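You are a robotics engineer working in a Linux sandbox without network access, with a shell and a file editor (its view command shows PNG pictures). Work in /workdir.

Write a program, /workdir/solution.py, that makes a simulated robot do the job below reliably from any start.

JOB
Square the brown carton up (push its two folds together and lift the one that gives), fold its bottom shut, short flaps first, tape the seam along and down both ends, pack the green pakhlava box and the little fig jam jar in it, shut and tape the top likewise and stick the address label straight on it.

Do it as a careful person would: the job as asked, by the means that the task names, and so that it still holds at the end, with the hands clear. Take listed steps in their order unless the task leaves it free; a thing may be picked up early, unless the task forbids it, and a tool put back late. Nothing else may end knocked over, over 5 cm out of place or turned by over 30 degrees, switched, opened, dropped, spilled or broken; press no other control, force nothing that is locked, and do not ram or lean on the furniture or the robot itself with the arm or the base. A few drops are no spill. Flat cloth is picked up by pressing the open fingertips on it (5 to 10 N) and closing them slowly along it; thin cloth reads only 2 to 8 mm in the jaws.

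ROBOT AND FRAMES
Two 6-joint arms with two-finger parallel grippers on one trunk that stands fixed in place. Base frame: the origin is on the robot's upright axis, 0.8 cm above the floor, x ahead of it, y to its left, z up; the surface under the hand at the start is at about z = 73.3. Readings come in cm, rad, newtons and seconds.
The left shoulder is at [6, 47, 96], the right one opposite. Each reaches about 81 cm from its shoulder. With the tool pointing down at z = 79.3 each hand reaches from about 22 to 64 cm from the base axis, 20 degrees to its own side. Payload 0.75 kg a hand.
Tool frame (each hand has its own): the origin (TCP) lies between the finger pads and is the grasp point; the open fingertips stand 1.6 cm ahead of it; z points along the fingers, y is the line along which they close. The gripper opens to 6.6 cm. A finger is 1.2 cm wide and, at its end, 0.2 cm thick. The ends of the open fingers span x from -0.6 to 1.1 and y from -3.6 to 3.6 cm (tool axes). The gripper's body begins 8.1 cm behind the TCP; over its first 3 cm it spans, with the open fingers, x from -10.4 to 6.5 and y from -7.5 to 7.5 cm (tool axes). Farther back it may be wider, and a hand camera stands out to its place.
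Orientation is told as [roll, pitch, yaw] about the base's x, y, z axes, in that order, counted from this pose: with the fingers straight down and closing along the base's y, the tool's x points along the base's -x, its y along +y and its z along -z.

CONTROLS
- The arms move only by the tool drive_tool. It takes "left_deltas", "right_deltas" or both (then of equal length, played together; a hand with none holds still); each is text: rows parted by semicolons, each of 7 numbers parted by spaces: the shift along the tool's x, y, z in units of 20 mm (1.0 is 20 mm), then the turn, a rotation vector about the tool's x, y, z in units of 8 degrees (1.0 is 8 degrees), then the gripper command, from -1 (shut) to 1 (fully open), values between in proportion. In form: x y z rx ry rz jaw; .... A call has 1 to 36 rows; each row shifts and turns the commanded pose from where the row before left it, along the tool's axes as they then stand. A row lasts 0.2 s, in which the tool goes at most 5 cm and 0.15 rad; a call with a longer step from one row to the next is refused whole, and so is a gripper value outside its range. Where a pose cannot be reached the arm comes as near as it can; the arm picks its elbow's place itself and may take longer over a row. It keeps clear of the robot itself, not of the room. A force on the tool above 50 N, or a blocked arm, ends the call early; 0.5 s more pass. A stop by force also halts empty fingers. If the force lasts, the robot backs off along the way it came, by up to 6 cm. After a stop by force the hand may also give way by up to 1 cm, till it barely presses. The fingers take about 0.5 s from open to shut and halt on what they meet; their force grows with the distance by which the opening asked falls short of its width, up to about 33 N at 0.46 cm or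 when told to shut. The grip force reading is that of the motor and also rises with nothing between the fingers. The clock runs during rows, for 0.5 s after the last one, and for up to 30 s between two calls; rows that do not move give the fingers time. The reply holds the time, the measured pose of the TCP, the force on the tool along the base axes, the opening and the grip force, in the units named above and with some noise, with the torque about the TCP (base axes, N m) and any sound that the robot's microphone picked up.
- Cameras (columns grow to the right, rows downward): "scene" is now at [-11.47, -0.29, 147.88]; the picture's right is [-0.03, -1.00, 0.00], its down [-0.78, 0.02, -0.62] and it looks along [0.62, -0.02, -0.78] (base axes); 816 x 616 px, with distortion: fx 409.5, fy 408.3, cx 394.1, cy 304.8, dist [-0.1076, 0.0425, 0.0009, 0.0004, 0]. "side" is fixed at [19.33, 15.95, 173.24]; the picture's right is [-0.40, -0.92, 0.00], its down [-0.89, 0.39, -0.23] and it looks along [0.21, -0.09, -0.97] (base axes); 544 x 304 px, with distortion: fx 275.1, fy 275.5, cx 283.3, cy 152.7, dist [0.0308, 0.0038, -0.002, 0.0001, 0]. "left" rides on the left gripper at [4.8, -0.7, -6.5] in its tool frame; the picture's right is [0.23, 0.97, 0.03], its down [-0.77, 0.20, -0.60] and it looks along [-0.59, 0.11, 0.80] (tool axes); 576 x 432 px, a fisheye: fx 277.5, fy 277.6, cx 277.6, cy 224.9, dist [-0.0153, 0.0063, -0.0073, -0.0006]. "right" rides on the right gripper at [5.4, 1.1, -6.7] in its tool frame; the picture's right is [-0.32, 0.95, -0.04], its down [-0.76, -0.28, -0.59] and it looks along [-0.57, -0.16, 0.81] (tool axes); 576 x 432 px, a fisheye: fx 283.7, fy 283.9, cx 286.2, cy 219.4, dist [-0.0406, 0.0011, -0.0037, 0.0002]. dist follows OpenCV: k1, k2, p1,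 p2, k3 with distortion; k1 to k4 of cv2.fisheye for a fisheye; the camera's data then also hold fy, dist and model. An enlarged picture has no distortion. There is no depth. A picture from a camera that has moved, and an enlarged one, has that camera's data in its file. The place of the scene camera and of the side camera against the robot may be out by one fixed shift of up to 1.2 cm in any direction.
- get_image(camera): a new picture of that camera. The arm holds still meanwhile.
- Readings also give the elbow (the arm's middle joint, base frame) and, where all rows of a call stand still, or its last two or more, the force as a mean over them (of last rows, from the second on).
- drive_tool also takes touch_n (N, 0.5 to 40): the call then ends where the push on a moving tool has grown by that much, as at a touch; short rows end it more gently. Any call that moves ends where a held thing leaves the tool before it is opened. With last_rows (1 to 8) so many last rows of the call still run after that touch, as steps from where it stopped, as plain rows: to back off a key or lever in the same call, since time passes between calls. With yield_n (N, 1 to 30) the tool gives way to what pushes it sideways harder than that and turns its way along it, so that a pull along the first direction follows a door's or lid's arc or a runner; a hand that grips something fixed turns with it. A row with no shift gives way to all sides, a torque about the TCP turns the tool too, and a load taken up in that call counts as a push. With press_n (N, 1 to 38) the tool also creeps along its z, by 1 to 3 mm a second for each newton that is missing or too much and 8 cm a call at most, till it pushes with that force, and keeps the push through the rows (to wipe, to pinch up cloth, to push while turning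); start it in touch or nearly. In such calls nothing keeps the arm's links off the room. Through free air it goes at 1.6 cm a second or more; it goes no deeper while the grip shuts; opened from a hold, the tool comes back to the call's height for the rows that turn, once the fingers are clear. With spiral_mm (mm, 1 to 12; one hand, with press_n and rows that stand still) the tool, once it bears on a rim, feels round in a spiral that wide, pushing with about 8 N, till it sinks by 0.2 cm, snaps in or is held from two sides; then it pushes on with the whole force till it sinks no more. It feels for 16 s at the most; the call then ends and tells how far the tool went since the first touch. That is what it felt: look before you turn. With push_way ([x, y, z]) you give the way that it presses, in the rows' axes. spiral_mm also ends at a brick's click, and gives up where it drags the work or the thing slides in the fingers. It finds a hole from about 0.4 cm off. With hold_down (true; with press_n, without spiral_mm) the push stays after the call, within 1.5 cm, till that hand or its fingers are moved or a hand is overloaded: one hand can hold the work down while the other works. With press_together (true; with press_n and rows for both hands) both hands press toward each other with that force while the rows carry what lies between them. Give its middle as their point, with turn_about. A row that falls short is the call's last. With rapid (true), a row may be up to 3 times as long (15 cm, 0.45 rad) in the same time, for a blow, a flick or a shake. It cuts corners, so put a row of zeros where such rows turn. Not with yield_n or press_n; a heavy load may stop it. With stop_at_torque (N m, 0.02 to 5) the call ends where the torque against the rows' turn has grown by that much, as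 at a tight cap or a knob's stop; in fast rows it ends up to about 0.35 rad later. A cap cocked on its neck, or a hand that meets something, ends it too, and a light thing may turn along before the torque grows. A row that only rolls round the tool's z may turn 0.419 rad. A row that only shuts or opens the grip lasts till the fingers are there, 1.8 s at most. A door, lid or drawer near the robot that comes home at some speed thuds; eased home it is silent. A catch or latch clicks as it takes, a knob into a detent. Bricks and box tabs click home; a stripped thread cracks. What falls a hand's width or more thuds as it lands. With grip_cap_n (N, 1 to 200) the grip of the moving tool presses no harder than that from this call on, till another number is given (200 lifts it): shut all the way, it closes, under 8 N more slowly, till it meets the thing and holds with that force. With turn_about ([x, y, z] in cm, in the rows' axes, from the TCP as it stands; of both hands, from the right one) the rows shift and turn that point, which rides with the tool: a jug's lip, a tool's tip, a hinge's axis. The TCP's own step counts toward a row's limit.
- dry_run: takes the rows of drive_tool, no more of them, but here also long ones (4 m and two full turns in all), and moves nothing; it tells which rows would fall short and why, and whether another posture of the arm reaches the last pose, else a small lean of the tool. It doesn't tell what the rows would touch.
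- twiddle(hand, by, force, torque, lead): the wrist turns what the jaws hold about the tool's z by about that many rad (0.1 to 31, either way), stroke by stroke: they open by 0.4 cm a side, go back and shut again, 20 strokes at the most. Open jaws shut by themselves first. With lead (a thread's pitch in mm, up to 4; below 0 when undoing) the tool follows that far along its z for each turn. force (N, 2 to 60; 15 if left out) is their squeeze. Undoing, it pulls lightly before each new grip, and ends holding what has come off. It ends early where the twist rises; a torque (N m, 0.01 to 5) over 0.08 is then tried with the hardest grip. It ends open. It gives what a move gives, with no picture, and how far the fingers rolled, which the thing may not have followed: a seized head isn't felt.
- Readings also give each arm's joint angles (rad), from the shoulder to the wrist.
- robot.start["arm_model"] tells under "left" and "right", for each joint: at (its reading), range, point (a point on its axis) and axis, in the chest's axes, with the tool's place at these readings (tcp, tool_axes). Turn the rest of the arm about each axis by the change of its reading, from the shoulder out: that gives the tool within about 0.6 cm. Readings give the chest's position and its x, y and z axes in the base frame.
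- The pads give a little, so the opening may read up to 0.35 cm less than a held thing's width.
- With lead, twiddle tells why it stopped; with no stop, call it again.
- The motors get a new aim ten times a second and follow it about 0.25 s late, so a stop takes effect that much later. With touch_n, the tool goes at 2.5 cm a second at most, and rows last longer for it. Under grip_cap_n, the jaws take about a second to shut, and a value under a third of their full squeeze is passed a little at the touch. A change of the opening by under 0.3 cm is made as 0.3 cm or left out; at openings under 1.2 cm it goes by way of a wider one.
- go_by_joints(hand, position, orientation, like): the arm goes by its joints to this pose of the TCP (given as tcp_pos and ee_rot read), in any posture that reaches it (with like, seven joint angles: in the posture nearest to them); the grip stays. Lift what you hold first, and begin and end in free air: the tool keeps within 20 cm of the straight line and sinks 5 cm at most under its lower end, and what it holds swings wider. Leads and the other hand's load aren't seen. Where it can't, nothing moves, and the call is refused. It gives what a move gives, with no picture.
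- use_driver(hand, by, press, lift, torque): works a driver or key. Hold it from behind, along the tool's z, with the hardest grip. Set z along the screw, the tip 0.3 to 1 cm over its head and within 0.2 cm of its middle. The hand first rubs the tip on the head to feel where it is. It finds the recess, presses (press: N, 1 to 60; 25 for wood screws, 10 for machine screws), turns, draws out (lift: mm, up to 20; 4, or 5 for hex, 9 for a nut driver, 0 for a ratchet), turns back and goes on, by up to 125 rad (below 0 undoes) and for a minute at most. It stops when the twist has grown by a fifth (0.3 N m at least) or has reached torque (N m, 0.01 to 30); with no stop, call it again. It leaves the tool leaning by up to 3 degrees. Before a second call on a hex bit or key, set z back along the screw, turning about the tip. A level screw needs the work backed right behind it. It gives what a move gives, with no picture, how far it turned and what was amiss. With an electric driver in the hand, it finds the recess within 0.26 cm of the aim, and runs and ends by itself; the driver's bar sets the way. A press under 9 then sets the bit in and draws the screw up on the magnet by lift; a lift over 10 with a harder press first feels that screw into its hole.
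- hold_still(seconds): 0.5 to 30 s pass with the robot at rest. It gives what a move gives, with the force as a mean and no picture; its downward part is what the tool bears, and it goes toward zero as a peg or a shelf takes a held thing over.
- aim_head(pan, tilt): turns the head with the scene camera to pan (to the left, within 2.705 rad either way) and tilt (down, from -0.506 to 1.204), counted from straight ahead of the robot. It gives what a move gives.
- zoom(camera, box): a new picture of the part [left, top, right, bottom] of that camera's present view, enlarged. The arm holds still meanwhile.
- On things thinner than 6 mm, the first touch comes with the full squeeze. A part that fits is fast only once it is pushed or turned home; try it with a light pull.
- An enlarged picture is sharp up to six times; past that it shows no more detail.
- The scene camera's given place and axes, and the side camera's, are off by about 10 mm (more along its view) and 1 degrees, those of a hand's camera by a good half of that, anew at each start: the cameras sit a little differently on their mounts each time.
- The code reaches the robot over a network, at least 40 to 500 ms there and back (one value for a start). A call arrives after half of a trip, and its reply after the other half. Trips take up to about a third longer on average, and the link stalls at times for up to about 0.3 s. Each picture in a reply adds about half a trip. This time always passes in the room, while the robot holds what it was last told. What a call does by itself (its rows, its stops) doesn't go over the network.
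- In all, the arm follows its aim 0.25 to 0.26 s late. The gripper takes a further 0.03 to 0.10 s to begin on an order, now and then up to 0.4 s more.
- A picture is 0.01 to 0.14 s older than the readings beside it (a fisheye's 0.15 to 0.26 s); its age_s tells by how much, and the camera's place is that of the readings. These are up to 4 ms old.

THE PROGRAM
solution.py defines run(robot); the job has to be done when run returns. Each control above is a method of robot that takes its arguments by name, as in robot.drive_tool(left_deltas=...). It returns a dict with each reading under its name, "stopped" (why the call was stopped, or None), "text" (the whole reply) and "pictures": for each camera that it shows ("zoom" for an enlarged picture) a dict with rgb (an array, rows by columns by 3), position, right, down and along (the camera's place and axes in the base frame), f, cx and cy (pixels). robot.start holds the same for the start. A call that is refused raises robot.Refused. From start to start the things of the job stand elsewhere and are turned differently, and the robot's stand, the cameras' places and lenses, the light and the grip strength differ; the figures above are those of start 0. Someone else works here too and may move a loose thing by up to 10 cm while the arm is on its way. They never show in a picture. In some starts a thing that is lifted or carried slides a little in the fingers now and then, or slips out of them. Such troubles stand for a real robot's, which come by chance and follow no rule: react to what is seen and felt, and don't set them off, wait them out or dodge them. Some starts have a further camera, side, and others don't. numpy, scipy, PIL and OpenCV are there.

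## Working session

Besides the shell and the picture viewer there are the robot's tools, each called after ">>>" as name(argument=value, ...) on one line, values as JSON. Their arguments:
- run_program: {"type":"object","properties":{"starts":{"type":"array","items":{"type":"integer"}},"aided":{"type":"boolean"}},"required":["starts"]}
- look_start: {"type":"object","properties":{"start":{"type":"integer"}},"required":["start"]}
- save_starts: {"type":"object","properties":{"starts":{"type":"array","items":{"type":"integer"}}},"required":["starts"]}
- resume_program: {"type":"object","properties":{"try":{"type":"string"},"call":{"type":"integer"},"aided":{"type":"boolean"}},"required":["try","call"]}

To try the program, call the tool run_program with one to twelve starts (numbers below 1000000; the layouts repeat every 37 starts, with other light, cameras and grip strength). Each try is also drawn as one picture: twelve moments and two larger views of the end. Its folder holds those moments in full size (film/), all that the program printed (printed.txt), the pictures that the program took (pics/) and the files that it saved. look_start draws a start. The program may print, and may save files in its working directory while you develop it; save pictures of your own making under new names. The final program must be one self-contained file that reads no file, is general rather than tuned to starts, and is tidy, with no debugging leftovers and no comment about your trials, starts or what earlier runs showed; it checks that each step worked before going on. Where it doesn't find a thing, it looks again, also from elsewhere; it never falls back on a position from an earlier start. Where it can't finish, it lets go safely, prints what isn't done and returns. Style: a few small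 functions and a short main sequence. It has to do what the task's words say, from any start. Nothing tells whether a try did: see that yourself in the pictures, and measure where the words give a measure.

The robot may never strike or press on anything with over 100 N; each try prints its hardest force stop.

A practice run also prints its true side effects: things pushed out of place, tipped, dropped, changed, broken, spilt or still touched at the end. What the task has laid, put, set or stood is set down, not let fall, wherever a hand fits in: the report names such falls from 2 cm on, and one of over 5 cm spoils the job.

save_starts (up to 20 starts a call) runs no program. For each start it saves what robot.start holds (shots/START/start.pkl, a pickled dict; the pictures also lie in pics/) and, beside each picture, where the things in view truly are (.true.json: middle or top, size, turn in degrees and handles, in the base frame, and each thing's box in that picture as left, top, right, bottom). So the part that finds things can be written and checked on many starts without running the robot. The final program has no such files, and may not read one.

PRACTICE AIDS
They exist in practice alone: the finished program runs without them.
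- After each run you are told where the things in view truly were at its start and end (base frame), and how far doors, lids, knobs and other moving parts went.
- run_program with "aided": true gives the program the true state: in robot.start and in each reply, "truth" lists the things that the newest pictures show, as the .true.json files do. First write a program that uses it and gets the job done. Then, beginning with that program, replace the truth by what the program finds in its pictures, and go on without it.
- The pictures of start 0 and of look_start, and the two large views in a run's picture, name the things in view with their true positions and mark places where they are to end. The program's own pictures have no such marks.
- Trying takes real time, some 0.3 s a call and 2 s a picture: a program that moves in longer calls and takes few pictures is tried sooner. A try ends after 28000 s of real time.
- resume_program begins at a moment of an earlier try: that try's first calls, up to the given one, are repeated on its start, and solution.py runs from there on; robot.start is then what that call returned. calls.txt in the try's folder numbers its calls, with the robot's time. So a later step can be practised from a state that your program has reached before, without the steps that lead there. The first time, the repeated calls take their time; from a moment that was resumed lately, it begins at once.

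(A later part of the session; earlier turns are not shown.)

```bash
cd /workdir && wc src/*.py && cat src/e_steps.py | head -500
```

```text
  189  1031  7244 src/a_geometry.py
  242  1509 13437 src/b_arms.py
   88   740  5081 src/c_things.py
  332  1968 16029 src/d_vision.py
  760  4665 36434 src/e_steps.py
  132  1158  9196 src/z_dev.py
 1743 11071 87421 total
# ------------------------------------------------------------------ where the hands go, in the things' own frames
# k is 1 for the left hand or the far side and -1 for the right hand or the near side.

DOWN = np.array([0, 0, -1])
AJAR = 3.5
POISED = 95  # the lean of the end walls at which a push from above just holds them against their spring
SHOWN_POSES = [(20, 11, 106, 120, 5, 20), (18, 7, 112, 95, 45, 10), (25, 5, 107, 40, 0, 70), (31, 8, 93, 20, 0, 25),
               (41, 14, 89, 90, 30, 15), (39, 7, 89, 100, 50, 45), (32, 6, 89, 105, 55, 20), (27, 11, 91, 145, 65, 25)]
GUN_GRIP = aim(-3.2, -1.8, 1, 0, 75, 180)
LABEL_SEAT, LABEL_PINCH = spot(0, 2.4, CARD, -90), spot(-2.2, -4.4, 0, 60)  # the pinch's x points to the far corner
LABEL_LAYING = LABEL_SEAT @ LABEL_PINCH @ shift([4, 2.5, 0.8, 0], 0, [9, 4.5, 1.8, 0.4]) @ spin(Y, [-18, -14, -6, 0]) @ inv(LABEL_PINCH)
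SEATS = {BOX: shift(-3.5, 0, 2 * CARD), JAR: shift(7, 0, 2 * CARD)}


def inward(k, x, y, z, dip):
    return aim(x, y, z, 90 - 90 * k, dip)


def padded_tip(k, x, y, z, dip):
    """The lower fingertip of an open hand, which meets the work with its pad and so does not slip."""
    return aim(x, y, z, 90 - 90 * k, dip, -90 * k) @ shift(y=-k * AJAR / 2)


def above(poses, height):
    """The poses, led by one that much over the first."""
    poses = np.reshape(poses, (-1, 4, 4))
    return np.concatenate([shift(z=height) @ poses[:1], poses])


def pair(frame, poses_of, jaw=None):
    return {hand: Way(frame @ poses_of(k), jaw) for hand, k in SIDES.items()}


def at_fold(k, x, z, dip=None):
    """The left hand meets its fold with the upper corner of its fingertips, the right one with a pad."""
    dip = 66 + 4 * k if dip is None else dip
    return aim(x, 0, z, 0, dip) @ shift(0.5) if k > 0 else padded_tip(k, x, 0, z, dip)


def on_tube(k, angle):
    """A hand on top of the lying carton, whose end walls lean at that angle."""
    return inward(k, SHORT * cos(angle) - 7 * k + 0.3, 0, SHORT * sin(angle) + 1.1, 47)


def at_end_wall(k, yaw, turned, gap=0):
    """Shut fingertips on an end wall; only a nearly level hand touches it with its pads."""
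    return aim(-k * (END + gap), 0, 0, 90 - 90 * k - np.clip(yaw + 77, -17, 17), 11, k * (45 - turned))


def at_short_flap(k, angle):
    return padded_tip(k, k * (6 * sin(angle) - END), -1.5 * k, 6 * cos(angle) - 0.2, 52)


def at_long_flap(k, angle):
    return inward(k, -5.5 - k / 2, k * (SIDE + 0.2 - 5.8 * sin(angle)), 0.6 + 5.8 * cos(angle), 50)


def inside_long_flap(k, angle):
    return inward(k, -4.5, k * (SHORT / 2 - 0.2 - 5.8 * sin(angle)), 5.8 * cos(angle), 54)


def pinching_long_flap(k, angle, back=0):
    return shift(0, k * SHORT / 2) @ spin(X, k * np.asarray(angle)) @ aim(-7.8, k * CARD / 2, 4.8, 0, 22) @ shift(z=-np.asarray(back))


def on_short_flaps(y):
    """The way of the open right hand down to where it has a finger on each short flap."""
    return shift([-0.5, -5.8, -5.8], y, [11.5, 4.8, -1]) @ spin(X, 11) @ aim(0, 0, 0, 180, 67, 90) @ shift(y=-3.6)


ON_SEAM, BESIDE_SEAM = aim(-7, 0, 0.6, 0, 44), aim(-6.5, 5.2, 0.6, -42, 40, -65) @ shift(y=2.5)
# The roller's way, from the rim: x, z, the gun's forward lean, and the push along x and z.
TAPE_START = [(17, 2, -15, 0, 0), (14.8, -4.1, -32, 0, 0), (12.6, -4.1, -32, -4, 0)]
TAPE_UP = [(12.6, -4.1, -32, -7, 0)] * 2 + [(12.6, -1.2, -32, -7, 0)]
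TAPE_ON = [(12.6, -0.2, -32, -6.5, 0), (12.2, 1, -30, -5, -1), (9, 1.3, -24, -3.5, -8), (4, 1.3, -15, -2, -8)]
TAPE_ALONG = [(3, 1.3, -13, -2, -8), (-9.5, 1.3, 24, -2, -8), (-11, 0.3, 30, -2, -5), (-14.2, -0.3, 35, -1, -3),
              (-14, -1.7, 38, 0, 0), (-12.6, -1.7, 40, 4.5, -1)]
TAPE_DOWN = [(-12.6, -2, 40, 6, -1), (-12.6, -3.7, 39, 6, -1)]
TAPE_CUT = [(-12.6, -3.8, 14, 5, 0), (-12.6, -3.8, 6, 6, 0), (-12.6, -3.8, -2, 7, 0), (-22, -2, -15, 0, 0), (-25, 0, -28, 0, 0)]
TAPE_OFF = [(-15.5, -3, 0, 0, 0), (-15.5, 6, -20, 0, 0), (0, 8, -10, 0, 0)]


def gun_at(stations):
    x, z, lean = np.transpose(stations)[:3]
    return shift(x, 0, z) @ spin(X, 90) @ spin(Z, lean - 60) @ inv(ROLLER)


def on_label(x, y, height):
    return shift(*place(LABEL_SEAT)) @ aim(x, y, np.add(height, 0.2), 130, 65)


def item_grip(name, size):
    return aim(0.3, 0, size[Z] - 1.7, 0, 87) if name == BOX else aim(0.5, 0, size[Z] - 1.7, 0, 63)


# ------------------------------------------------------------------ choosing among places


def room(hand, frames, poses, blocks=(), jaw=0):
    """For each frame, the least reach or clearance that the hand has to spare at the poses in it."""
    poses = frames[:, None] @ poses
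    reach = postures(hand, poses)[1].max(0)
    return (np.minimum(reach, clearance(balls_at(poses, hand_balls(jaw)), blocks)) if blocks else reach).min(1)


def roomiest(*rooms):
    return np.exp(-np.array(rooms)).sum(0).argmin()


def tumbling(hand, frames):
    """For each of the carton's frames, the hand's lowest poses in turning it over."""
    return frames[:, None] @ shift(z=SIDE - 0.5) @ at_end_wall(SIDES[hand], yaw_of(frames)[:, None], *grid((0, 90), (0, 2.5)))


def tumbling_room(hand, frames, blocks):
    return room(hand, shift()[None], tumbling(hand, frames), [PLATFORM, *blocks])


def footprint(frames, half_length, half_width):
    x, y = grid(np.linspace(-1, 1, 7), np.linspace(-1, 1, 5))
    return balls_at(frames, np.column_stack([x * half_length, y * half_width, 3 + 0 * x, 0 * x]))


def from_edge(job, frames):
    return place(inv(job.edge) @ frames)[:, X]


def opening_rooms(job, flats, drifts):
    """The hands' room to open flat cartons that slide so far to the right meanwhile, and to get at them afterward."""
    tubes, blocks = flats @ shift(drifts - SHORT / 2), job.blocks(*job.things)
    return [*(tumbling_room(hand, tubes, blocks) for hand in HANDS), 7 - drifts / 4,
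            room(LEFT, tubes, [*at_fold(1, -END, [1, 3.5], np.array([70, 36])), on_tube(1, POISED)], blocks)]


def choose_spots(job):
    """Finds where the carton can stand so that both hands manage every step, and where to pack it."""
    x, y, yaw, nearer = grid(np.arange(34, 47, 1.5), np.arange(-24, -3, 2), np.arange(-68, -49, 3), np.arange(0, 15, 2))
    spots, items = spot(x, y, job.table, yaw), job.blocks(BOX, JAR, LABEL)
    packs = spots @ shift(-nearer)
    rooms = [from_edge(job, spots) - 7, from_edge(job, packs) - 3]
    for stance in (BOTTOM_UP, TOP_UP):
        rims = spots @ shift(z=MIDDLE_HEIGHT[stance] + WALL / 2)
        rooms += [room(LEFT, rims, [BESIDE_SEAM, shift(z=4) @ at_long_flap(1, 10), at_short_flap(1, 110)]),
                  room(RIGHT, rims, [shift(z=1) @ at_short_flap(-1, -20), at_long_flap(-1, 20)]) + 1,
                  room(RIGHT, rims, gun_at(TAPE_ALONG[3:]) @ GUN_GRIP) - 3, room(RIGHT, rims, gun_at(TAPE_DOWN) @ GUN_GRIP, [PLATFORM])]
    rooms += [tumbling_room(LEFT, spots, items), tumbling_room(RIGHT, spots, []),
              tumbling_room(RIGHT, spots, job.blocks(GUN)) + 3, clearance(footprint(spots, END, SIDE), job.blocks(GUN)),
              clearance(footprint(packs, END, SIDE), [PLATFORM, *items]), 7 - nearer / 3,
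              room(LEFT, packs, [SEATS[name] @ item_grip(name, job.things[name].size) for name in (BOX, JAR)])]
    best = roomiest(*rooms)
    job.work_spot, job.pack_spot = spots[best], packs[best]


# ------------------------------------------------------------------ the steps


def rise(job, height, *hands, back=0):
    job.arms.glide({hand: Way(shift(z=height) @ job.arms[hand].at @ shift(z=-back)) for hand in hands or HANDS}, speed=10)


def close_in(job, name, ways_for):
    """Takes the hands to the start of their ways at a thing, following it if it has been moved meanwhile."""
    frame = find(job, name)
    for _ in range(4):
        ways = ways_for(frame)
        job.travel(ways)
        before, reached, frame = frame, [arm.joints for arm in job.arms.values()], find(job, name)
        change = difference(frame, before)
        if norm(change[:3]) < 1.2 and norm(change[3:]) < 6:
            if not np.allclose(reached, [arm.joints for arm in job.arms.values()]):
                job.travel(ways)
            return {hand: way._replace(poses=frame @ inv(before) @ way.poses) for hand, way in ways.items()}
    raise Trouble(f"the {name} does not stay in its place")


def calibrate(job):
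    """Finds from pictures of the fingertips how the camera truly sits and what the joints' readings are out by."""
    def unpack(errors):
        camera, *zeros = np.split(errors * np.array([1.5] * 6 + [1, 0.15, 0.15, 2.5, 2.5, 2.5] * 2), 3)
        return moved(np.eye(4), camera), dict(zip(HANDS, zeros))

    def misses(errors):
        mount, zeros = unpack(errors)
        pixels = np.ravel([project(picture._replace(frame=picture.frame @ mount), place(links(hand, joints + zeros[hand])[2] @ shift(*tip))) - pixel
                           for picture, hand, joints, tip, pixel in sightings])
        return np.concatenate([pixels / (16 + pixels ** 2) ** 0.25, errors])

    sightings = []
    for x, y, z, bearing, dip, roll in SHOWN_POSES:
        job.travel(pair(shift(0, 4 * (job.failures % 3) - 10), lambda k: aim(x, k * y, z, -k * bearing, dip, k * roll), WIDE_OPEN))
        for hand, arm in job.arms.items():
            picture = look(job, place(arm.at), 14)
            sightings += [(picture, hand, arm.measured, *seen) for seen in see_fingertips(picture, arm, 170)]
    fit = least_squares(misses, np.zeros(18))
    if (abs(fit.fun[:-18]) < 2).sum() < 32:
        raise Trouble("the fingertips were not seen well enough")
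    job.mount, zeros = unpack(fit.x)
    for hand, arm in job.arms.items():
        arm.zeros = zeros[hand]


def get_ready(job):
    job.arms.call("aim_head", pan=-0.1, tilt=0.9)
    job.lens = job.robot.get_image(camera="scene")["pictures"]["scene"]
    job.limits = [Block(shift(), (300, 300, job.table + 10)), Block(shift(90), (62, 300, 115))]
    job.park()
    calibrate(job)


def touch_down(job, hand, pose, height):
    """Lowers a hand from that height over the pose until the table bears it."""
    arm, forces = job.arms[hand], []
    for height in np.arange(height, -4, -0.3):
        job.arms.move(hand, shift(z=height) @ pose, speed=4)
        forces.append(arm.force[Z])
        if forces[-1] > forces[0] + 7:
            return
    raise Trouble("the table is not to be felt")


def feel_table(job):
    beside = job.carton @ at_fold(1, -FOLD - 2, 0.45)
    job.travel({LEFT: Way(above(beside, 8), 0)})
    touch_down(job, LEFT, beside, 2)
    job.table += place(job.arms[LEFT].at - beside)[Z]
    rise(job, 8, LEFT)


def survey(job):
    """Finds the table and the things on it, and plans where to work."""
    job.park()
    find_table(job)
    job.carton = spot(45, -10, job.table, -80)
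    for name, y, yaw in ((BOX, 25, 0), (JAR, 25, 0), (LABEL, 25, -90), (GUN, -45, 0)):  # where to begin looking
        job.things[name] = Block(spot(45, y, job.table, yaw), np.array(SIZES[name]))
        find(job, name, 0.12)
    behind = shift(*place(find(job, CARTON))) @ shift(23, 12)
    job.limits = [Block(behind @ spin(Y, 35) @ shift(15), (30, 56, 34))]  # the leaflet leans there
    feel_table(job)
    job.park()
    for name in (CARTON, *SIZES):
        find(job, name, 0.08)
    choose_spots(job)


def draw_nearer(job):
    """Pulls the flat carton by its far edge while the hands lack room to open it. A pull off the middle also turns it."""
    x, pull, drifts = grid(np.arange(-12, 13, 4), np.arange(0, 10, 1.5), np.arange(0, 13, 2))
    hook, blocks = aim(0, WALL / 2 + FLAP + np.array([2.5, 2.5, 0.8, 2.5]), [8, 0.4, 0.4, 8], 90, 51), job.blocks(*job.things)
    for _ in range(3):
        flats = job.flat @ spot(0, -pull, 0, -x * pull / 2)
        rooms = opening_rooms(job, flats, drifts) + [room(hand, flats, [at_fold(k, -k * (FOLD + 1), 1)], blocks) for hand, k in SIDES.items()]
        best = roomiest(*rooms, room(RIGHT, job.flat @ shift(x), hook), from_edge(job, flats) - 7, 4 - pull / 4,
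                        clearance(footprint(flats, FOLD, WALL / 2 + FLAP), blocks) - 1)
        if job.angle > 20 or not pull[best] or np.min(rooms, 0)[pull == 0].max() > -1.5:
            break
        poses = shift(x[best]) @ hook
        close_in(job, CARTON, lambda _: {RIGHT: Way(job.flat @ poses, 5)})
        job.arms.move(RIGHT, np.array([job.flat, job.flat, flats[best], flats[best]]) @ poses, speed=5)
        job.carton = flats[best]
        find(job, CARTON)


def open_carton(job):
    """Pushes the flat carton's folds together and lifts the one that gives, until the walls are past upright."""
    def contact(hand):
        return place(inv(flat) @ arms[hand].at @ (shift(-0.5) if hand == LEFT else shift(y=-arms[hand].opening / 2)))

    def at_lifted_fold(foot, angles, dip):
        return flat @ at_fold(-1, foot + LONG + SHORT * cos(angles), floor[RIGHT][Z] + CARD + hover + trim + SHORT * sin(angles), dip)

    def open_to(angles, forces, speed):
        foot = floor[LEFT][X] + np.interp(angles, [62, 66], [0, drift])
        diagonal = np.column_stack([LONG + SHORT * cos(angles), np.zeros(len(angles)), SHORT * sin(angles)])
        push = diagonal @ flat[:3, :3].T * (forces / norm(diagonal, axis=1))[:, None]
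        height = np.interp(angles, [60, 62, 80, POISED], [0, 0.6, 0.8, 3.2])
        left = flat @ at_fold(1, foot - height / 4, floor[LEFT][Z] + height, np.interp(angles, [66, POISED], [70, 36]))
        right = at_lifted_fold(foot, angles, np.interp(angles, [25, 60], [62, 50]))
        arms.glide({LEFT: Way(left, np.interp(angles, [60, 64], [0, 3]), push * (0.9, 0.9, 0) + np.outer(np.less(angles, 60), 5 * DOWN)),
                    RIGHT: Way(right, AJAR, np.outer(np.interp(angles, [80, 92], [0, 18]), DOWN) - push)}, speed)
        return norm(contact(RIGHT) - contact(LEFT))

    arms, trim, hover = job.arms, 0, (0, 0.15, -0.15, 0.3, 0)[job.failures]
    ways = close_in(job, CARTON, lambda _: {
        hand: Way(job.flat @ at_fold(k, -k * (FOLD + 1), [8, 0.2 + 0.15 * k]), AJAR * (k < 0)) for hand, k in SIDES.items()})
    flat, drift = job.flat, 1 + roomiest(*opening_rooms(job, job.flat, np.arange(13)))
    touch_down(job, LEFT, ways[LEFT].poses[1], 0.8)
    if job.angle < 9:
        touch_down(job, RIGHT, ways[RIGHT].poses[1], 0.8)
        floor, angle = {hand: contact(hand) for hand in HANDS}, 30
        arms.move(RIGHT, flat @ at_fold(-1, [FOLD + 1, floor[LEFT][X] + 2 * FOLD], floor[RIGHT][Z] + 0.8 + hover), speed=3)
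        for force in (7, 15):
            open_to([2, 2], [force - 4, force], 3)
            trim -= 0.7 * (place(arms[RIGHT].at - arms[RIGHT].pose)[Z] + trim)
        squeezed, opened = open_to([7], [15], 1.5), open_to([15, 25], [15, 15], 3)
        if not 0.35 < squeezed - opened < 1.8 or opened < 34.5:
            open_to([2], [8], 6)
            raise Trouble("the carton did not open")
    else:  # the fold is up already: one finger presses it down to where the other meets it
        floor, angle = {LEFT: contact(LEFT), RIGHT: contact(LEFT) + 0.3 * DOWN}, min(0.85 * job.angle, 58)
        onto_fold = {RIGHT: Way(above(at_lifted_fold(floor[LEFT][X] + np.array([2.7, -0.6]), angle, 84), 4))}
        job.travel(onto_fold)
        arms.glide(onto_fold, speed=4)
    angles = np.linspace(angle, 60, 5)
    open_to(angles, np.interp(angles, [25, 37, 60], [15, 8, 3]), 6)
    open_to([62, 66, 80, 92, POISED], [3, 3, 3, 2, 1.5], 6)
    lag = sum(k * place(arms[hand].pose - arms[hand].at) @ flat[:3, X] for hand, k in SIDES.items())
    open_to([POISED + 4 * np.clip(lag, -0.5, 1.2)], 1.5, 3)
    job.carton, job.angle = flat @ shift(contact(LEFT)[X] + END + 0.3), 90


def bend_past_square(job):
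    """The left hand holds the carton up while the right one moves from the fold onto it, to lean it the other way."""
    arms, tube = job.arms, job.carton
    arms.move(LEFT, tube @ [*at_fold(1, [-END - 2, -END - 6], [4.5, 19], 38), *above(on_tube(1, POISED), 3)],
              push=np.outer([0, 0, 0, 14], DOWN), speed=12)
    arms.move(RIGHT, [arms[RIGHT].at @ shift(z=-5), *tube @ above(on_tube(-1, POISED), 3)], AJAR + 1.5, np.outer([0, 0, 5], DOWN))
    arms.glide({LEFT: Way(arms[LEFT].pose @ shift(z=[0, 0, -9]), push=np.outer([10, 4, 0], DOWN)), RIGHT: Way(arms[RIGHT].pose, push=14 * DOWN)})
    arms.move(RIGHT, tube @ on_tube(-1, [112, 124, 135]), push=np.outer([12, 9, 6], DOWN), speed=6)
    arms.wait(15)
    arms.move(RIGHT, tube @ on_tube(-1, [124, 112, 100, 90]), speed=4)
    rise(job, 0, RIGHT, back=8)


def square_up(job):
    find(job, CARTON)
    if job.angle < 25:
        draw_nearer(job)
    if job.angle < 76:
        open_carton(job)
        bend_past_square(job)
        find(job, CARTON)
    if job.angle < 76:
        raise Trouble("the carton did not stay square")


def tumble(job, quarters):
    """Lifts the carton by its end walls, turns it over by a quarter, or not at all, and sets it down on the work spot."""
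    def clamp(frames, turned, gap, force):
        return {hand: Way(frames @ shift(0, -k * skew * sin(turned), -k * skew * cos(turned))
                          @ at_end_wall(k, yaw_of(frames), turned + rolled[hand], gap), 0, k * force * frames[..., :3, X])
                for hand, k in SIDES.items()}

    def best_roll(hand):
        rolls, ends = np.arange(-15, 46, 15), np.array([job.carton @ shift(*before), goal])
        poses = ends @ at_end_wall(SIDES[hand], yaw_of(ends), rolls[:, None] + turned[[0, -1]], 2.5)
        return rolls[roomiest(room(hand, shift()[None], poses, [PLATFORM]) - job.failures,
                              room(hand, shift()[None], poses, job.blocks(*job.things)), 3 - abs(rolls) / 30)]

    arms = job.arms
    skew, offset = (0.6, 0) if job.stance == BOTTOM_NEAR else (0, 2.45)  # a skew grip keeps an open tube square
    before, after = (place(shift(z=MIDDLE_HEIGHT[stance]) @ spin(X, -90 * stance) @ shift(z=offset))
                     for stance in (job.stance, job.stance + quarters))
    parts = np.linspace(0, 1, 7)
    turned, goal = 90 * quarters * parts, job.work_spot @ shift(z=after[Z] - 1)
    rolled = {hand: best_roll(hand) for hand in HANDS}
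    close_in(job, CARTON, lambda carton: clamp(carton @ shift(*before) @ shift(z=[5, 5, 5]), turned[::3], 3, 0))
    start = job.carton @ shift(*before)
    arms.glide(clamp(start, 0, 2, 0), speed=10)
    arms.glide(clamp(start @ shift(z=[0, 0]), 0, np.array([0.3, 0]), np.array([[0], [10]])), speed=4)
    swing = np.array([moved(start, part * difference(goal, start)) for part in parts])
    place(swing)[:, Z] = job.table + before[Z] * cos(turned) + after[Z] * sin(turned) + 2
    arms.glide(clamp(swing, turned, 0, 10), speed=5)
    arms.glide(clamp(goal, turned[-1], 0, 10), speed=4)
    arms.glide(clamp(goal @ shift(z=[0.3, 6]), turned[-1], np.array([2, 3]), 0), speed=7)
    job.carton, job.stance = job.work_spot @ shift(0, -after[Y]), job.stance + quarters


def turn_to(job, stance):
    if job.failures:
        find_stance(job, stance - 1, stance)
    if job.stance != stance:
        tumble(job, 1)
        find_stance(job, stance - 1, stance)
    if job.stance != stance:
        raise Trouble("the carton did not turn over")


def fetch_back(job):
    """Carries the carton back to the work spot if it has been moved off it."""
    offset = difference(find(job, CARTON), job.work_spot)
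    if norm(offset[:3]) > 5.5 or norm(offset[3:]) > 16:
        tumble(job, 0)


def fold_short_flaps(job):
    """Both hands push at once, so that the carton stays put, and a little off the middle, which keeps it square."""
    arms = job.arms
    fetch_back(job)
    close_in(job, CARTON, lambda _: pair(job.rim, lambda k: above(at_short_flap(k, np.array([-25, 50, 110])), 4), AJAR))
    rim = job.rim
    arms.glide(pair(rim, lambda k: [shift(z=1) @ at_short_flap(k, -20), at_short_flap(k, -5)]))
    arms.insist(pair(rim, lambda k: at_short_flap(k, np.array([12, 30, 50, 70, 90, 112, 112]))))
    arms.wait(6)
    arms.glide(pair(rim, lambda k: [at_short_flap(k, 85), at_short_flap(k, 50), shift(-3 * k, 0, 7) @ at_short_flap(k, 45)]))
    confirm_flaps(job, SHORT_FLAPS, 70)


def crease_long_flap(job, k):
    """The left hand turns a long flap in by its edge; for the first, the right hand holds the short flaps down."""
    def to_flap(_):
        ways = {LEFT: Way(job.rim @ pinching_long_flap(k, [rest, rest, 35, 75], [6, 0, 0, 0]), 5)}
        return {RIGHT: Way(job.rim @ on_short_flaps(np.interp(rest, [-15, 0], [0, 1.2])), WIDE_OPEN), **ways} if k > 0 else ways

    def let_go(angle):
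        arms.move(LEFT, rim @ pinching_long_flap(k, angle, [0, 0, 0, 7]), [0, 2, 2, 2])

    arms, index = job.arms, 2 if k > 0 else 3
    rest = job.upper_flaps[index]
    if job.failures and k > 0:
        fold_short_flaps(job)
    ways, rim = close_in(job, CARTON, to_flap), job.rim
    if k > 0:
        arms.glide({RIGHT: ways[RIGHT]}, speed=7)
    arms.move(LEFT, ways[LEFT].poses[:2])
    arms.grip(LEFT, 0)
    arms.move(LEFT, rim @ pinching_long_flap(k, np.linspace(rest, 35, 6)), speed=4)
    jammed = norm(difference(arms[LEFT].pose, arms[LEFT].at)[3:]) > 4
    if jammed:
        let_go(rest)
    if k > 0:
        arms.move(RIGHT, ways[RIGHT].poses[1::-1])
    if jammed:
        raise Trouble("a long flap jammed on the short ones")
    arms.move(LEFT, rim @ pinching_long_flap(k, [45, 55, 65, 75]), speed=4)
    arms.wait(4)
    arms.move(LEFT, rim @ pinching_long_flap(k, 60))
    let_go(45)
    job.angle, job.upper_flaps[SHORT_FLAPS] = 90, 88
    confirm_flaps(job, index, 40)


def shut_long_flaps(job):
    """Presses both long flaps flat at once."""
    arms = job.arms
    close_in(job, CARTON, lambda _: pair(job.rim, lambda k: above(at_long_flap(k, np.array([15, 90])), 3), 0))
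    rim = job.rim
    arms.glide(pair(rim, lambda k: at_long_flap(k, 20)))
    arms.insist(pair(rim, lambda k: at_long_flap(k, np.array([45, 60, 75, 88, 88]))))
    arms.wait(6)
    gap = max(place(arm.at - rim)[Z] for arm in arms.values())
    arms.glide(pair(rim, lambda k: [at_long_flap(k, 55), inward(k, -5.5 - 2.5 * k, 3 * k, 8, 50)]), speed=7)
    job.upper_flaps[LONG_FLAPS] = 52
    arms.move(RIGHT, rim @ inward(-1, END + 3, 0, 12, 50), speed=17)
    if gap > 2.5:
        raise Trouble("the long flaps did not go flat")


def right_gun(job):
    """Tips the tape gun back onto its plate if a mishap has left it on its edge."""
    arms, gun, edge = job.arms, job.things[GUN], find_gun_on_edge(job)
    if edge is not None:
        poses = edge @ spin(X, [0, 0, -24, -48]) @ aim(-7.5, -2.9, 0.8, 0, 75, 180) @ shift(z=[-9, 0, 0, 0])
        job.things[GUN] = gun._replace(frame=edge @ GUN_ON_EDGE)
        job.travel({RIGHT: Way(poses, WIDE_OPEN)})
        arms.move(RIGHT, poses[:2], speed=7)
        arms.grip(RIGHT, 0)
        arms.move(RIGHT, poses[2:], speed=4)
        arms.grip(RIGHT, 5.5)
        job.things[GUN] = gun._replace(frame=edge @ shift(y=4.4))
        rise(job, 0, RIGHT, back=10)


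def take_gun(job):
    arms = job.arms
    if not arms[RIGHT].load.name:
        if job.failures:
            right_gun(job)
        ways = close_in(job, GUN, lambda gun: {RIGHT: Way(gun @ GUN_GRIP @ shift(z=[-9, 0]), 5.5)})
        job.gun_home = job.gun_home or job.things[GUN]
        arms.glide(ways, speed=7)
        if not 1.5 < arms.grip(RIGHT, 0) < 3:
            raise Trouble("the fingers missed the tape gun's handle")
        arms[RIGHT].load = Load(GUN, job.things.pop(GUN), GUN_GRIP, 0.55, GUN_BALLS, ROLLER)
        job.travel({RIGHT: Way(moved(arms[RIGHT].pose, [0, 0, 19, 0, -55, 0]))})  # held flat, it would droop in the fingers


def set_down(job, hand, frame):
    """Puts what the hand holds back on the table."""
    arms, load = job.arms, job.arms[hand].load
    poses = above(shift(z=0.2) @ frame @ (GUN_GRIP if load.name == GUN else load.grip), 10)
    job.travel({hand: Way(poses)})
    arms.move(hand, poses)
    arms[hand].load, job.things[load.name] = NO_LOAD, load.thing._replace(frame=frame)
    arms.grip(hand, min(arms[hand].opening + 2.8, WIDE_OPEN))
    rise(job, 0, hand, back=10)


def lay_gun(job, frame):
    take_gun(job)
    set_down(job, RIGHT, frame)
    offset = difference(find(job, GUN), frame)
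    if norm(offset[:3]) > 3 or norm(offset[3:]) > 18:
        raise Trouble("the tape gun did not come to lie in its place")


def move_gun_aside(job):
    """Lays the tape gun aside if it is in the right hand's way."""
    def spare(aside):
        return clearance(balls, [part._replace(frame=shift(y=-aside) @ gun @ part.frame) for part in GUN_PARTS]).min()
```

```bash
cd /workdir && sed -n 500,760p src/e_steps.py
```

```text
        return clearance(balls, [part._replace(frame=shift(y=-aside) @ gun @ part.frame) for part in GUN_PARTS]).min()

    gun = job.things.get(GUN, job.gun_home).frame
    poses = [*job.carton @ at_fold(-1, [FOLD + 1.5, FOLD - 2], 0), *tumbling(RIGHT, job.work_spot[None])[0]]
    balls = balls_at(np.array(poses), hand_balls(AJAR))
    if spare(0) < 1:
        lay_gun(job, shift(y=-next((aside for aside in range(2, 15) if spare(aside) > 1.8), 15)) @ gun)


def lay_tape(job):
    """Up the right end wall, along the seam and down the left end wall, where the blade cuts it."""
    def roll(stations, speed=4):
        push = np.array(stations)[:, 3:] @ seam[:3, [X, Z]].T
        arms.glide({RIGHT: Way(seam @ gun_at(stations) @ arm.load.grip, push=push),
                    LEFT: Way([arms[LEFT].pose] * len(push), push=18 * DOWN - push * (0.5, 0.5, 0))}, speed)
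        snaps.append("snap" in arms.report)
        return place(inv(seam) @ arm.at @ arm.nose)[[X, Z]] - stations[-1][:2]  # how far off the carton keeps the roller

    def to_seam(_):
        return {RIGHT: Way(job.rim @ gun_at(TAPE_START + TAPE_ON + TAPE_ALONG) @ arm.load.grip),
                LEFT: Way(job.rim @ above(ON_SEAM, 7), WIDE_OPEN)}

    arms, arm, snaps = job.arms, job.arms[RIGHT], []
    close_in(job, CARTON, to_seam)
    for slide, droop in ((0, 50), (2.5, 20)):
        find_gun_in_hand(job, slide, droop)
        job.travel(to_seam(job.carton))
    arms.move(LEFT, job.rim @ above(ON_SEAM, 6), push=np.outer([0, 18], DOWN), speed=6)
    seam = job.rim @ shift(y=(0, 0, 0.8, -0.8, 0)[job.failures])
    seam = seam @ shift(0.7 * roll(TAPE_START, 3)[0])
    roll(TAPE_UP, 3)
    seam = seam @ shift(z=roll(TAPE_ON)[1])
    arms.move(LEFT, job.rim @ [shift(-3, 0, 5) @ ON_SEAM, shift(-2, 1.5, 5.5) @ BESIDE_SEAM, BESIDE_SEAM], 5, np.outer([0, 0, 18], DOWN))
    job.upper_flaps[:] = 90
    roll(TAPE_ALONG)
    roll(np.add(TAPE_DOWN, (0, 0, 0, job.failures, 0)), 1.5)
    in_one_piece = not any(snaps[2:])
    for station in TAPE_CUT:
        roll([station])
        if snaps[-1]:
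            break
    roll(TAPE_OFF, 6)
    arms.move(LEFT, job.rim @ shift([-2, -5], [1.5, 3], 5.5) @ BESIDE_SEAM)
    return in_one_piece


def tape_seam(job):
    if not job.arms[RIGHT].load.name:
        fetch_back(job)
    take_gun(job)
    in_one_piece = lay_tape(job)
    attempt(job, lay_gun, (job.gun_home if job.stance == TOP_UP else job.arms[RIGHT].load.thing).frame)
    check_tape(job)
    if not in_one_piece:
        raise Trouble("the tape tore on the way")


def spread_long_flaps(job):
    """Bends the long top flaps outward to make way for the hand."""
    arms = job.arms
    arms.glide(close_in(job, CARTON, lambda _: pair(job.rim, lambda k: above(inside_long_flap(k, 20), 6), 0)))
    arms.insist(pair(job.rim, lambda k: inside_long_flap(k, np.array([-10, -20, -30, -38]))))
    arms.wait(4)
    arms.glide(pair(job.rim, lambda k: above(inside_long_flap(k, 0), 6)[::-1]))
    job.upper_flaps[LONG_FLAPS] = -17
    if not is_spread(job):
        raise Trouble("the long flaps did not stay spread")


def slide_to(job, goal):
    """Pushes the carton along its length with the open fingers of one hand, which also turn it as wanted."""
    distance = place(inv(find(job, CARTON)) @ goal)[X]
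    if abs(distance) > 1.5:
        hand, other = HANDS if distance > 0 else HANDS[::-1]
        k = SIDES[hand]
        poses = inward(k, -k * (END + np.array([3.4, 1.9, 0.4, 3.4])), 0, [15, 8.7, 8.7, 15], 49)
        job.park(other)
        close_in(job, CARTON, lambda carton: {hand: Way(carton @ poses, WIDE_OPEN)})
        end = goal @ shift(y=place(inv(goal) @ job.carton)[Y])
        job.arms.move(hand, np.array([job.carton, job.carton, end, end]) @ poses, speed=6)
        job.carton = end
        if abs(place(inv(find(job, CARTON)) @ end)[X]) > 3:
            raise Trouble("the carton did not slide to its place")


def take_item(job, name):
    """One finger goes down beside the thing and feels up to it; then the hand rights itself and the other passes it."""
    def to_item(frame):
        width, grip = job.things[name].size[Y], item_grip(name, job.things[name].size)
        turn, side = grid((0, 180) if name == BOX else np.arange(0, 360, 15), (-1, 1))
        finger = shift(y=side * WIDE_OPEN / 2)[:, None]
        gaps, tilts = np.array([1.2, 1.2, 0, 0, (WIDE_OPEN - width) / 2]), np.array([22, 22, 22, 0, 0])
        pivots = shift(0, side[:, None] * (width / 2 + gaps), place(grip)[Z] + np.array([3.7, 0, 0, 0, 0]))
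        poses = frame @ spin(Z, turn)[:, None] @ pivots @ spin(X, -side[:, None] * tilts) @ shift(z=-place(grip)[Z]) @ inv(finger) @ grip
        others = [PLATFORM, *BODY, *job.blocks(CARTON, *set(job.things) - {name})]
        twist = abs(postures(LEFT, poses[:, -1])[0][0][:, [3, 5]]).sum(1)
        best = roomiest(*(room(LEFT, poses[:, i], shift(), others, WIDE_OPEN) for i in range(5)), 4 - twist / 40)
        return {LEFT: Way(poses[best], WIDE_OPEN)}

    arms = job.arms
    arms.glide(close_in(job, name, to_item), speed=5)
    size = job.things[name].size
    if abs(arms.grip(LEFT, 0, 6 if name == BOX else 20) - size[Y]) > 0.9:
        raise Trouble(f"the fingers missed the {name}")
    balls = np.array([(x * (size[X] - size[Y]) / 2, 0, size[Z] / 2, 3.3) for x in (-1, 0, 1)])
    arms[LEFT].load = Load(name, job.things.pop(name), item_grip(name, size), 0.15, balls)
    rise(job, 9, LEFT)


def move_jar_aside(job):
    """Sets the jar down farther to the left if it crowds the place for the carton."""
    arm = job.arms[LEFT]
    if clearance(footprint(job.pack_spot, END, SIDE), job.blocks(JAR)) < 2:
        take_item(job, JAR)
    if arm.load.name:
        x, y, yaw = grid(np.arange(32, 50, 2), np.arange(18, 42, 2), np.arange(-75, 1, 15))
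        spots, others = spot(x, y, job.table, yaw), [PLATFORM, *BODY, *job.blocks(BOX, LABEL)]
        set_down(job, LEFT, spots[roomiest(room(LEFT, spots, [arm.load.grip], others, WIDE_OPEN), clearance(footprint(spots, 4, 4), others),
                                           from_edge(job, spots) - 4, 4 - abs(y - 27) / 6 - abs(yaw + 30) / 30)])
        find(job, JAR)
    choose_spots(job)


def put_in(job, name):
    arms, thing = job.arms, job.arms[LEFT].load.thing
    lead = np.array([1, 1, 0.8, 0, 0]) * (2 if name == BOX else -1.5)
    poses = shift(lead, 0, [21, 14, 8, 4.5, 0]) @ SEATS[name] @ spin(Y, [-16, -11, -5, 0, 0]) @ item_grip(name, thing.size)
    ways = close_in(job, CARTON, lambda carton: {LEFT: Way(carton @ poses)})
    arms.glide(ways, speed=6)
    arms[LEFT].load, job.things[name] = NO_LOAD, thing
    arms.grip(LEFT, WIDE_OPEN)
    arms.move(LEFT, ways[LEFT].poses[::-1])


def pack(job, name):
    if not job.arms[LEFT].load.name and not (job.failures and is_packed(job, name)):
        take_item(job, name)
    if job.arms[LEFT].load.name:
        put_in(job, name)
    if not is_packed(job, name):
        raise Trouble(f"the {name} does not show in the carton")
    del job.things[name]


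def take_label(job):
    """Pinches the label where it overhangs its feeder and draws it off."""
    def to_label(label):
        grips = LABEL_PINCH @ aim(0, 0, 0, np.arange(-30, -9, 5), 22, -90)
        best = roomiest(room(LEFT, label @ grips, shift(z=[0, -4]), [PLATFORM, *BODY, *job.blocks(CARTON)], 3),
                        room(LEFT, label @ drawn[1] @ grips, shift(), BODY),
                        room(LEFT, job.rim @ LABEL_LAYING[1] @ grips, shift(), job.blocks(CARTON)),
                        room(LEFT, job.rim @ LABEL_SEAT @ grips, shift()))
        back = shift(*-4 * grips[best, :2, Z])
        return {LEFT: Way(label @ shift(y=0.3 * job.failures) @ above([back, shift()], 5) @ grips[best], 3)}

    arms, drawn = job.arms, shift(0, [-2.5, -5, -2], [0.8, 5, 15])
    ways = close_in(job, LABEL, to_label)
    label = job.things[LABEL]
    grip = inv(label.frame) @ ways[LEFT].poses[-1]
    arms.glide(ways, speed=6)
    arms.grip(LEFT, 0)
    arms.move(LEFT, label.frame @ drawn @ grip, speed=5)
    if not feeder_is_bare(job):
        raise Trouble("the fingers missed the label")
    arms[LEFT].load = Load(LABEL, label, grip, 0, np.array([(0, 0, -1, 4), (0, 2, -3, 4)]))


def lay_label(job):
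    """The label's end hangs down, so it is laid on backward, trailing. The right hand tacks it before the left one lets go."""
    arms, laying = job.arms, LABEL_LAYING @ job.arms[LEFT].load.grip
    close_in(job, CARTON, lambda _: {LEFT: Way(job.rim @ laying), RIGHT: Way(job.rim @ on_label(16, 0, 8), 3)})
    arms.move(LEFT, job.rim @ laying, speed=3)
    arms.move(RIGHT, job.rim @ on_label(2.5, 0.5, [4.5, 0]), push=np.outer([0, 6], DOWN))
    arms.move(LEFT, job.rim @ shift(z=0.5) @ laying[-1] @ shift(z=[0, 0, 0, 0, -7]), 1.3, speed=3)
    arms[LEFT].load = NO_LOAD


def press_label(job):
    """Dabs the label down all over, as wiping would drag the carton along."""
    xs, ys, heights = grid((3.2, 0, -3.2), (1.6, -1.6), (2, 0, 0, 2))
    rise(job, 5, back=3)
    job.park(LEFT)
    job.arms.glide(close_in(job, CARTON, lambda _: {RIGHT: Way(job.rim @ on_label(xs, ys, heights), 3, np.outer(heights == 0, 5 * DOWN))}), 5)
    check_label(job, LABEL_SEAT)


# ------------------------------------------------------------------ the job


def back_off(job):
    """After a mishap: takes note of what has slipped out, and frees the hands from the work."""
    for hand, arm in job.arms.items():
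        if arm.load.mass and arm.opening < 1:
            job.things[arm.load.name], arm.load = arm.load.thing, NO_LOAD
        if not arm.load.name and arm.opening > arm.jaw + 0.15:
            with suppress(Trouble):
                job.arms.grip(hand, min(arm.opening + 2, WIDE_OPEN))
    for hand in HANDS:
        with suppress(Trouble):
            rise(job, 5, hand, back=5)


def attempt(job, step, *arguments):
    """Does the step, and again where it goes wrong."""
    troubles = []
    for job.failures in range(5):
        try:
            return step(job, *arguments)
        except (Trouble, job.robot.Refused) as trouble:
            troubles.append(trouble)
            back_off(job)
    raise Trouble(troubles[0])


def give_up(job):
    """Puts back what the hands hold and takes them clear."""
    for hand, arm in job.arms.items():
        with suppress(Trouble, job.robot.Refused):
            if arm.load.name:
                set_down(job, hand, arm.load.thing.frame)
            job.park(hand)


def shutting(end):
    return [(f"fold the {end}'s short flaps", fold_short_flaps),
            (f"crease the {end}'s far flap", crease_long_flap, 1),
            (f"crease the {end}'s near flap", crease_long_flap, -1),
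            (f"press the {end} shut", shut_long_flaps),
            (f"tape the {end}", tape_seam)]


STEPS = [("match the camera to the arms", get_ready),
         ("find the things", survey),
         ("make room for the left hand", move_jar_aside),
         ("make room for the right hand", move_gun_aside),
         ("square the carton up", square_up),
         ("stand it bottom up", turn_to, BOTTOM_UP),
         *shutting("bottom"),
         ("lay it on its side", turn_to, TOP_NEAR),
         ("stand it upright", turn_to, TOP_UP),
         ("slide it toward the goods", lambda job: slide_to(job, job.pack_spot)),
         ("open it wide", spread_long_flaps),
         (f"pack the {BOX}", pack, BOX),
         (f"pack the {JAR}", pack, JAR),
         ("slide it back", lambda job: slide_to(job, job.work_spot)),
         *shutting("top"),
         ("take the label", take_label),
         ("lay it on the carton", lay_label),
         ("press it down", press_label)]


def run(robot):
    job = Job(robot)
    for done, (_, *step) in enumerate(STEPS):
        try:
            attempt(job, *step)
        except Trouble as trouble:
            give_up(job)
            print(f"Stopped: {trouble}. Not done: {'; '.join(name for name, *_ in STEPS[done:])}.")
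            return
    print("The carton is packed, taped at both ends and labelled.")
```

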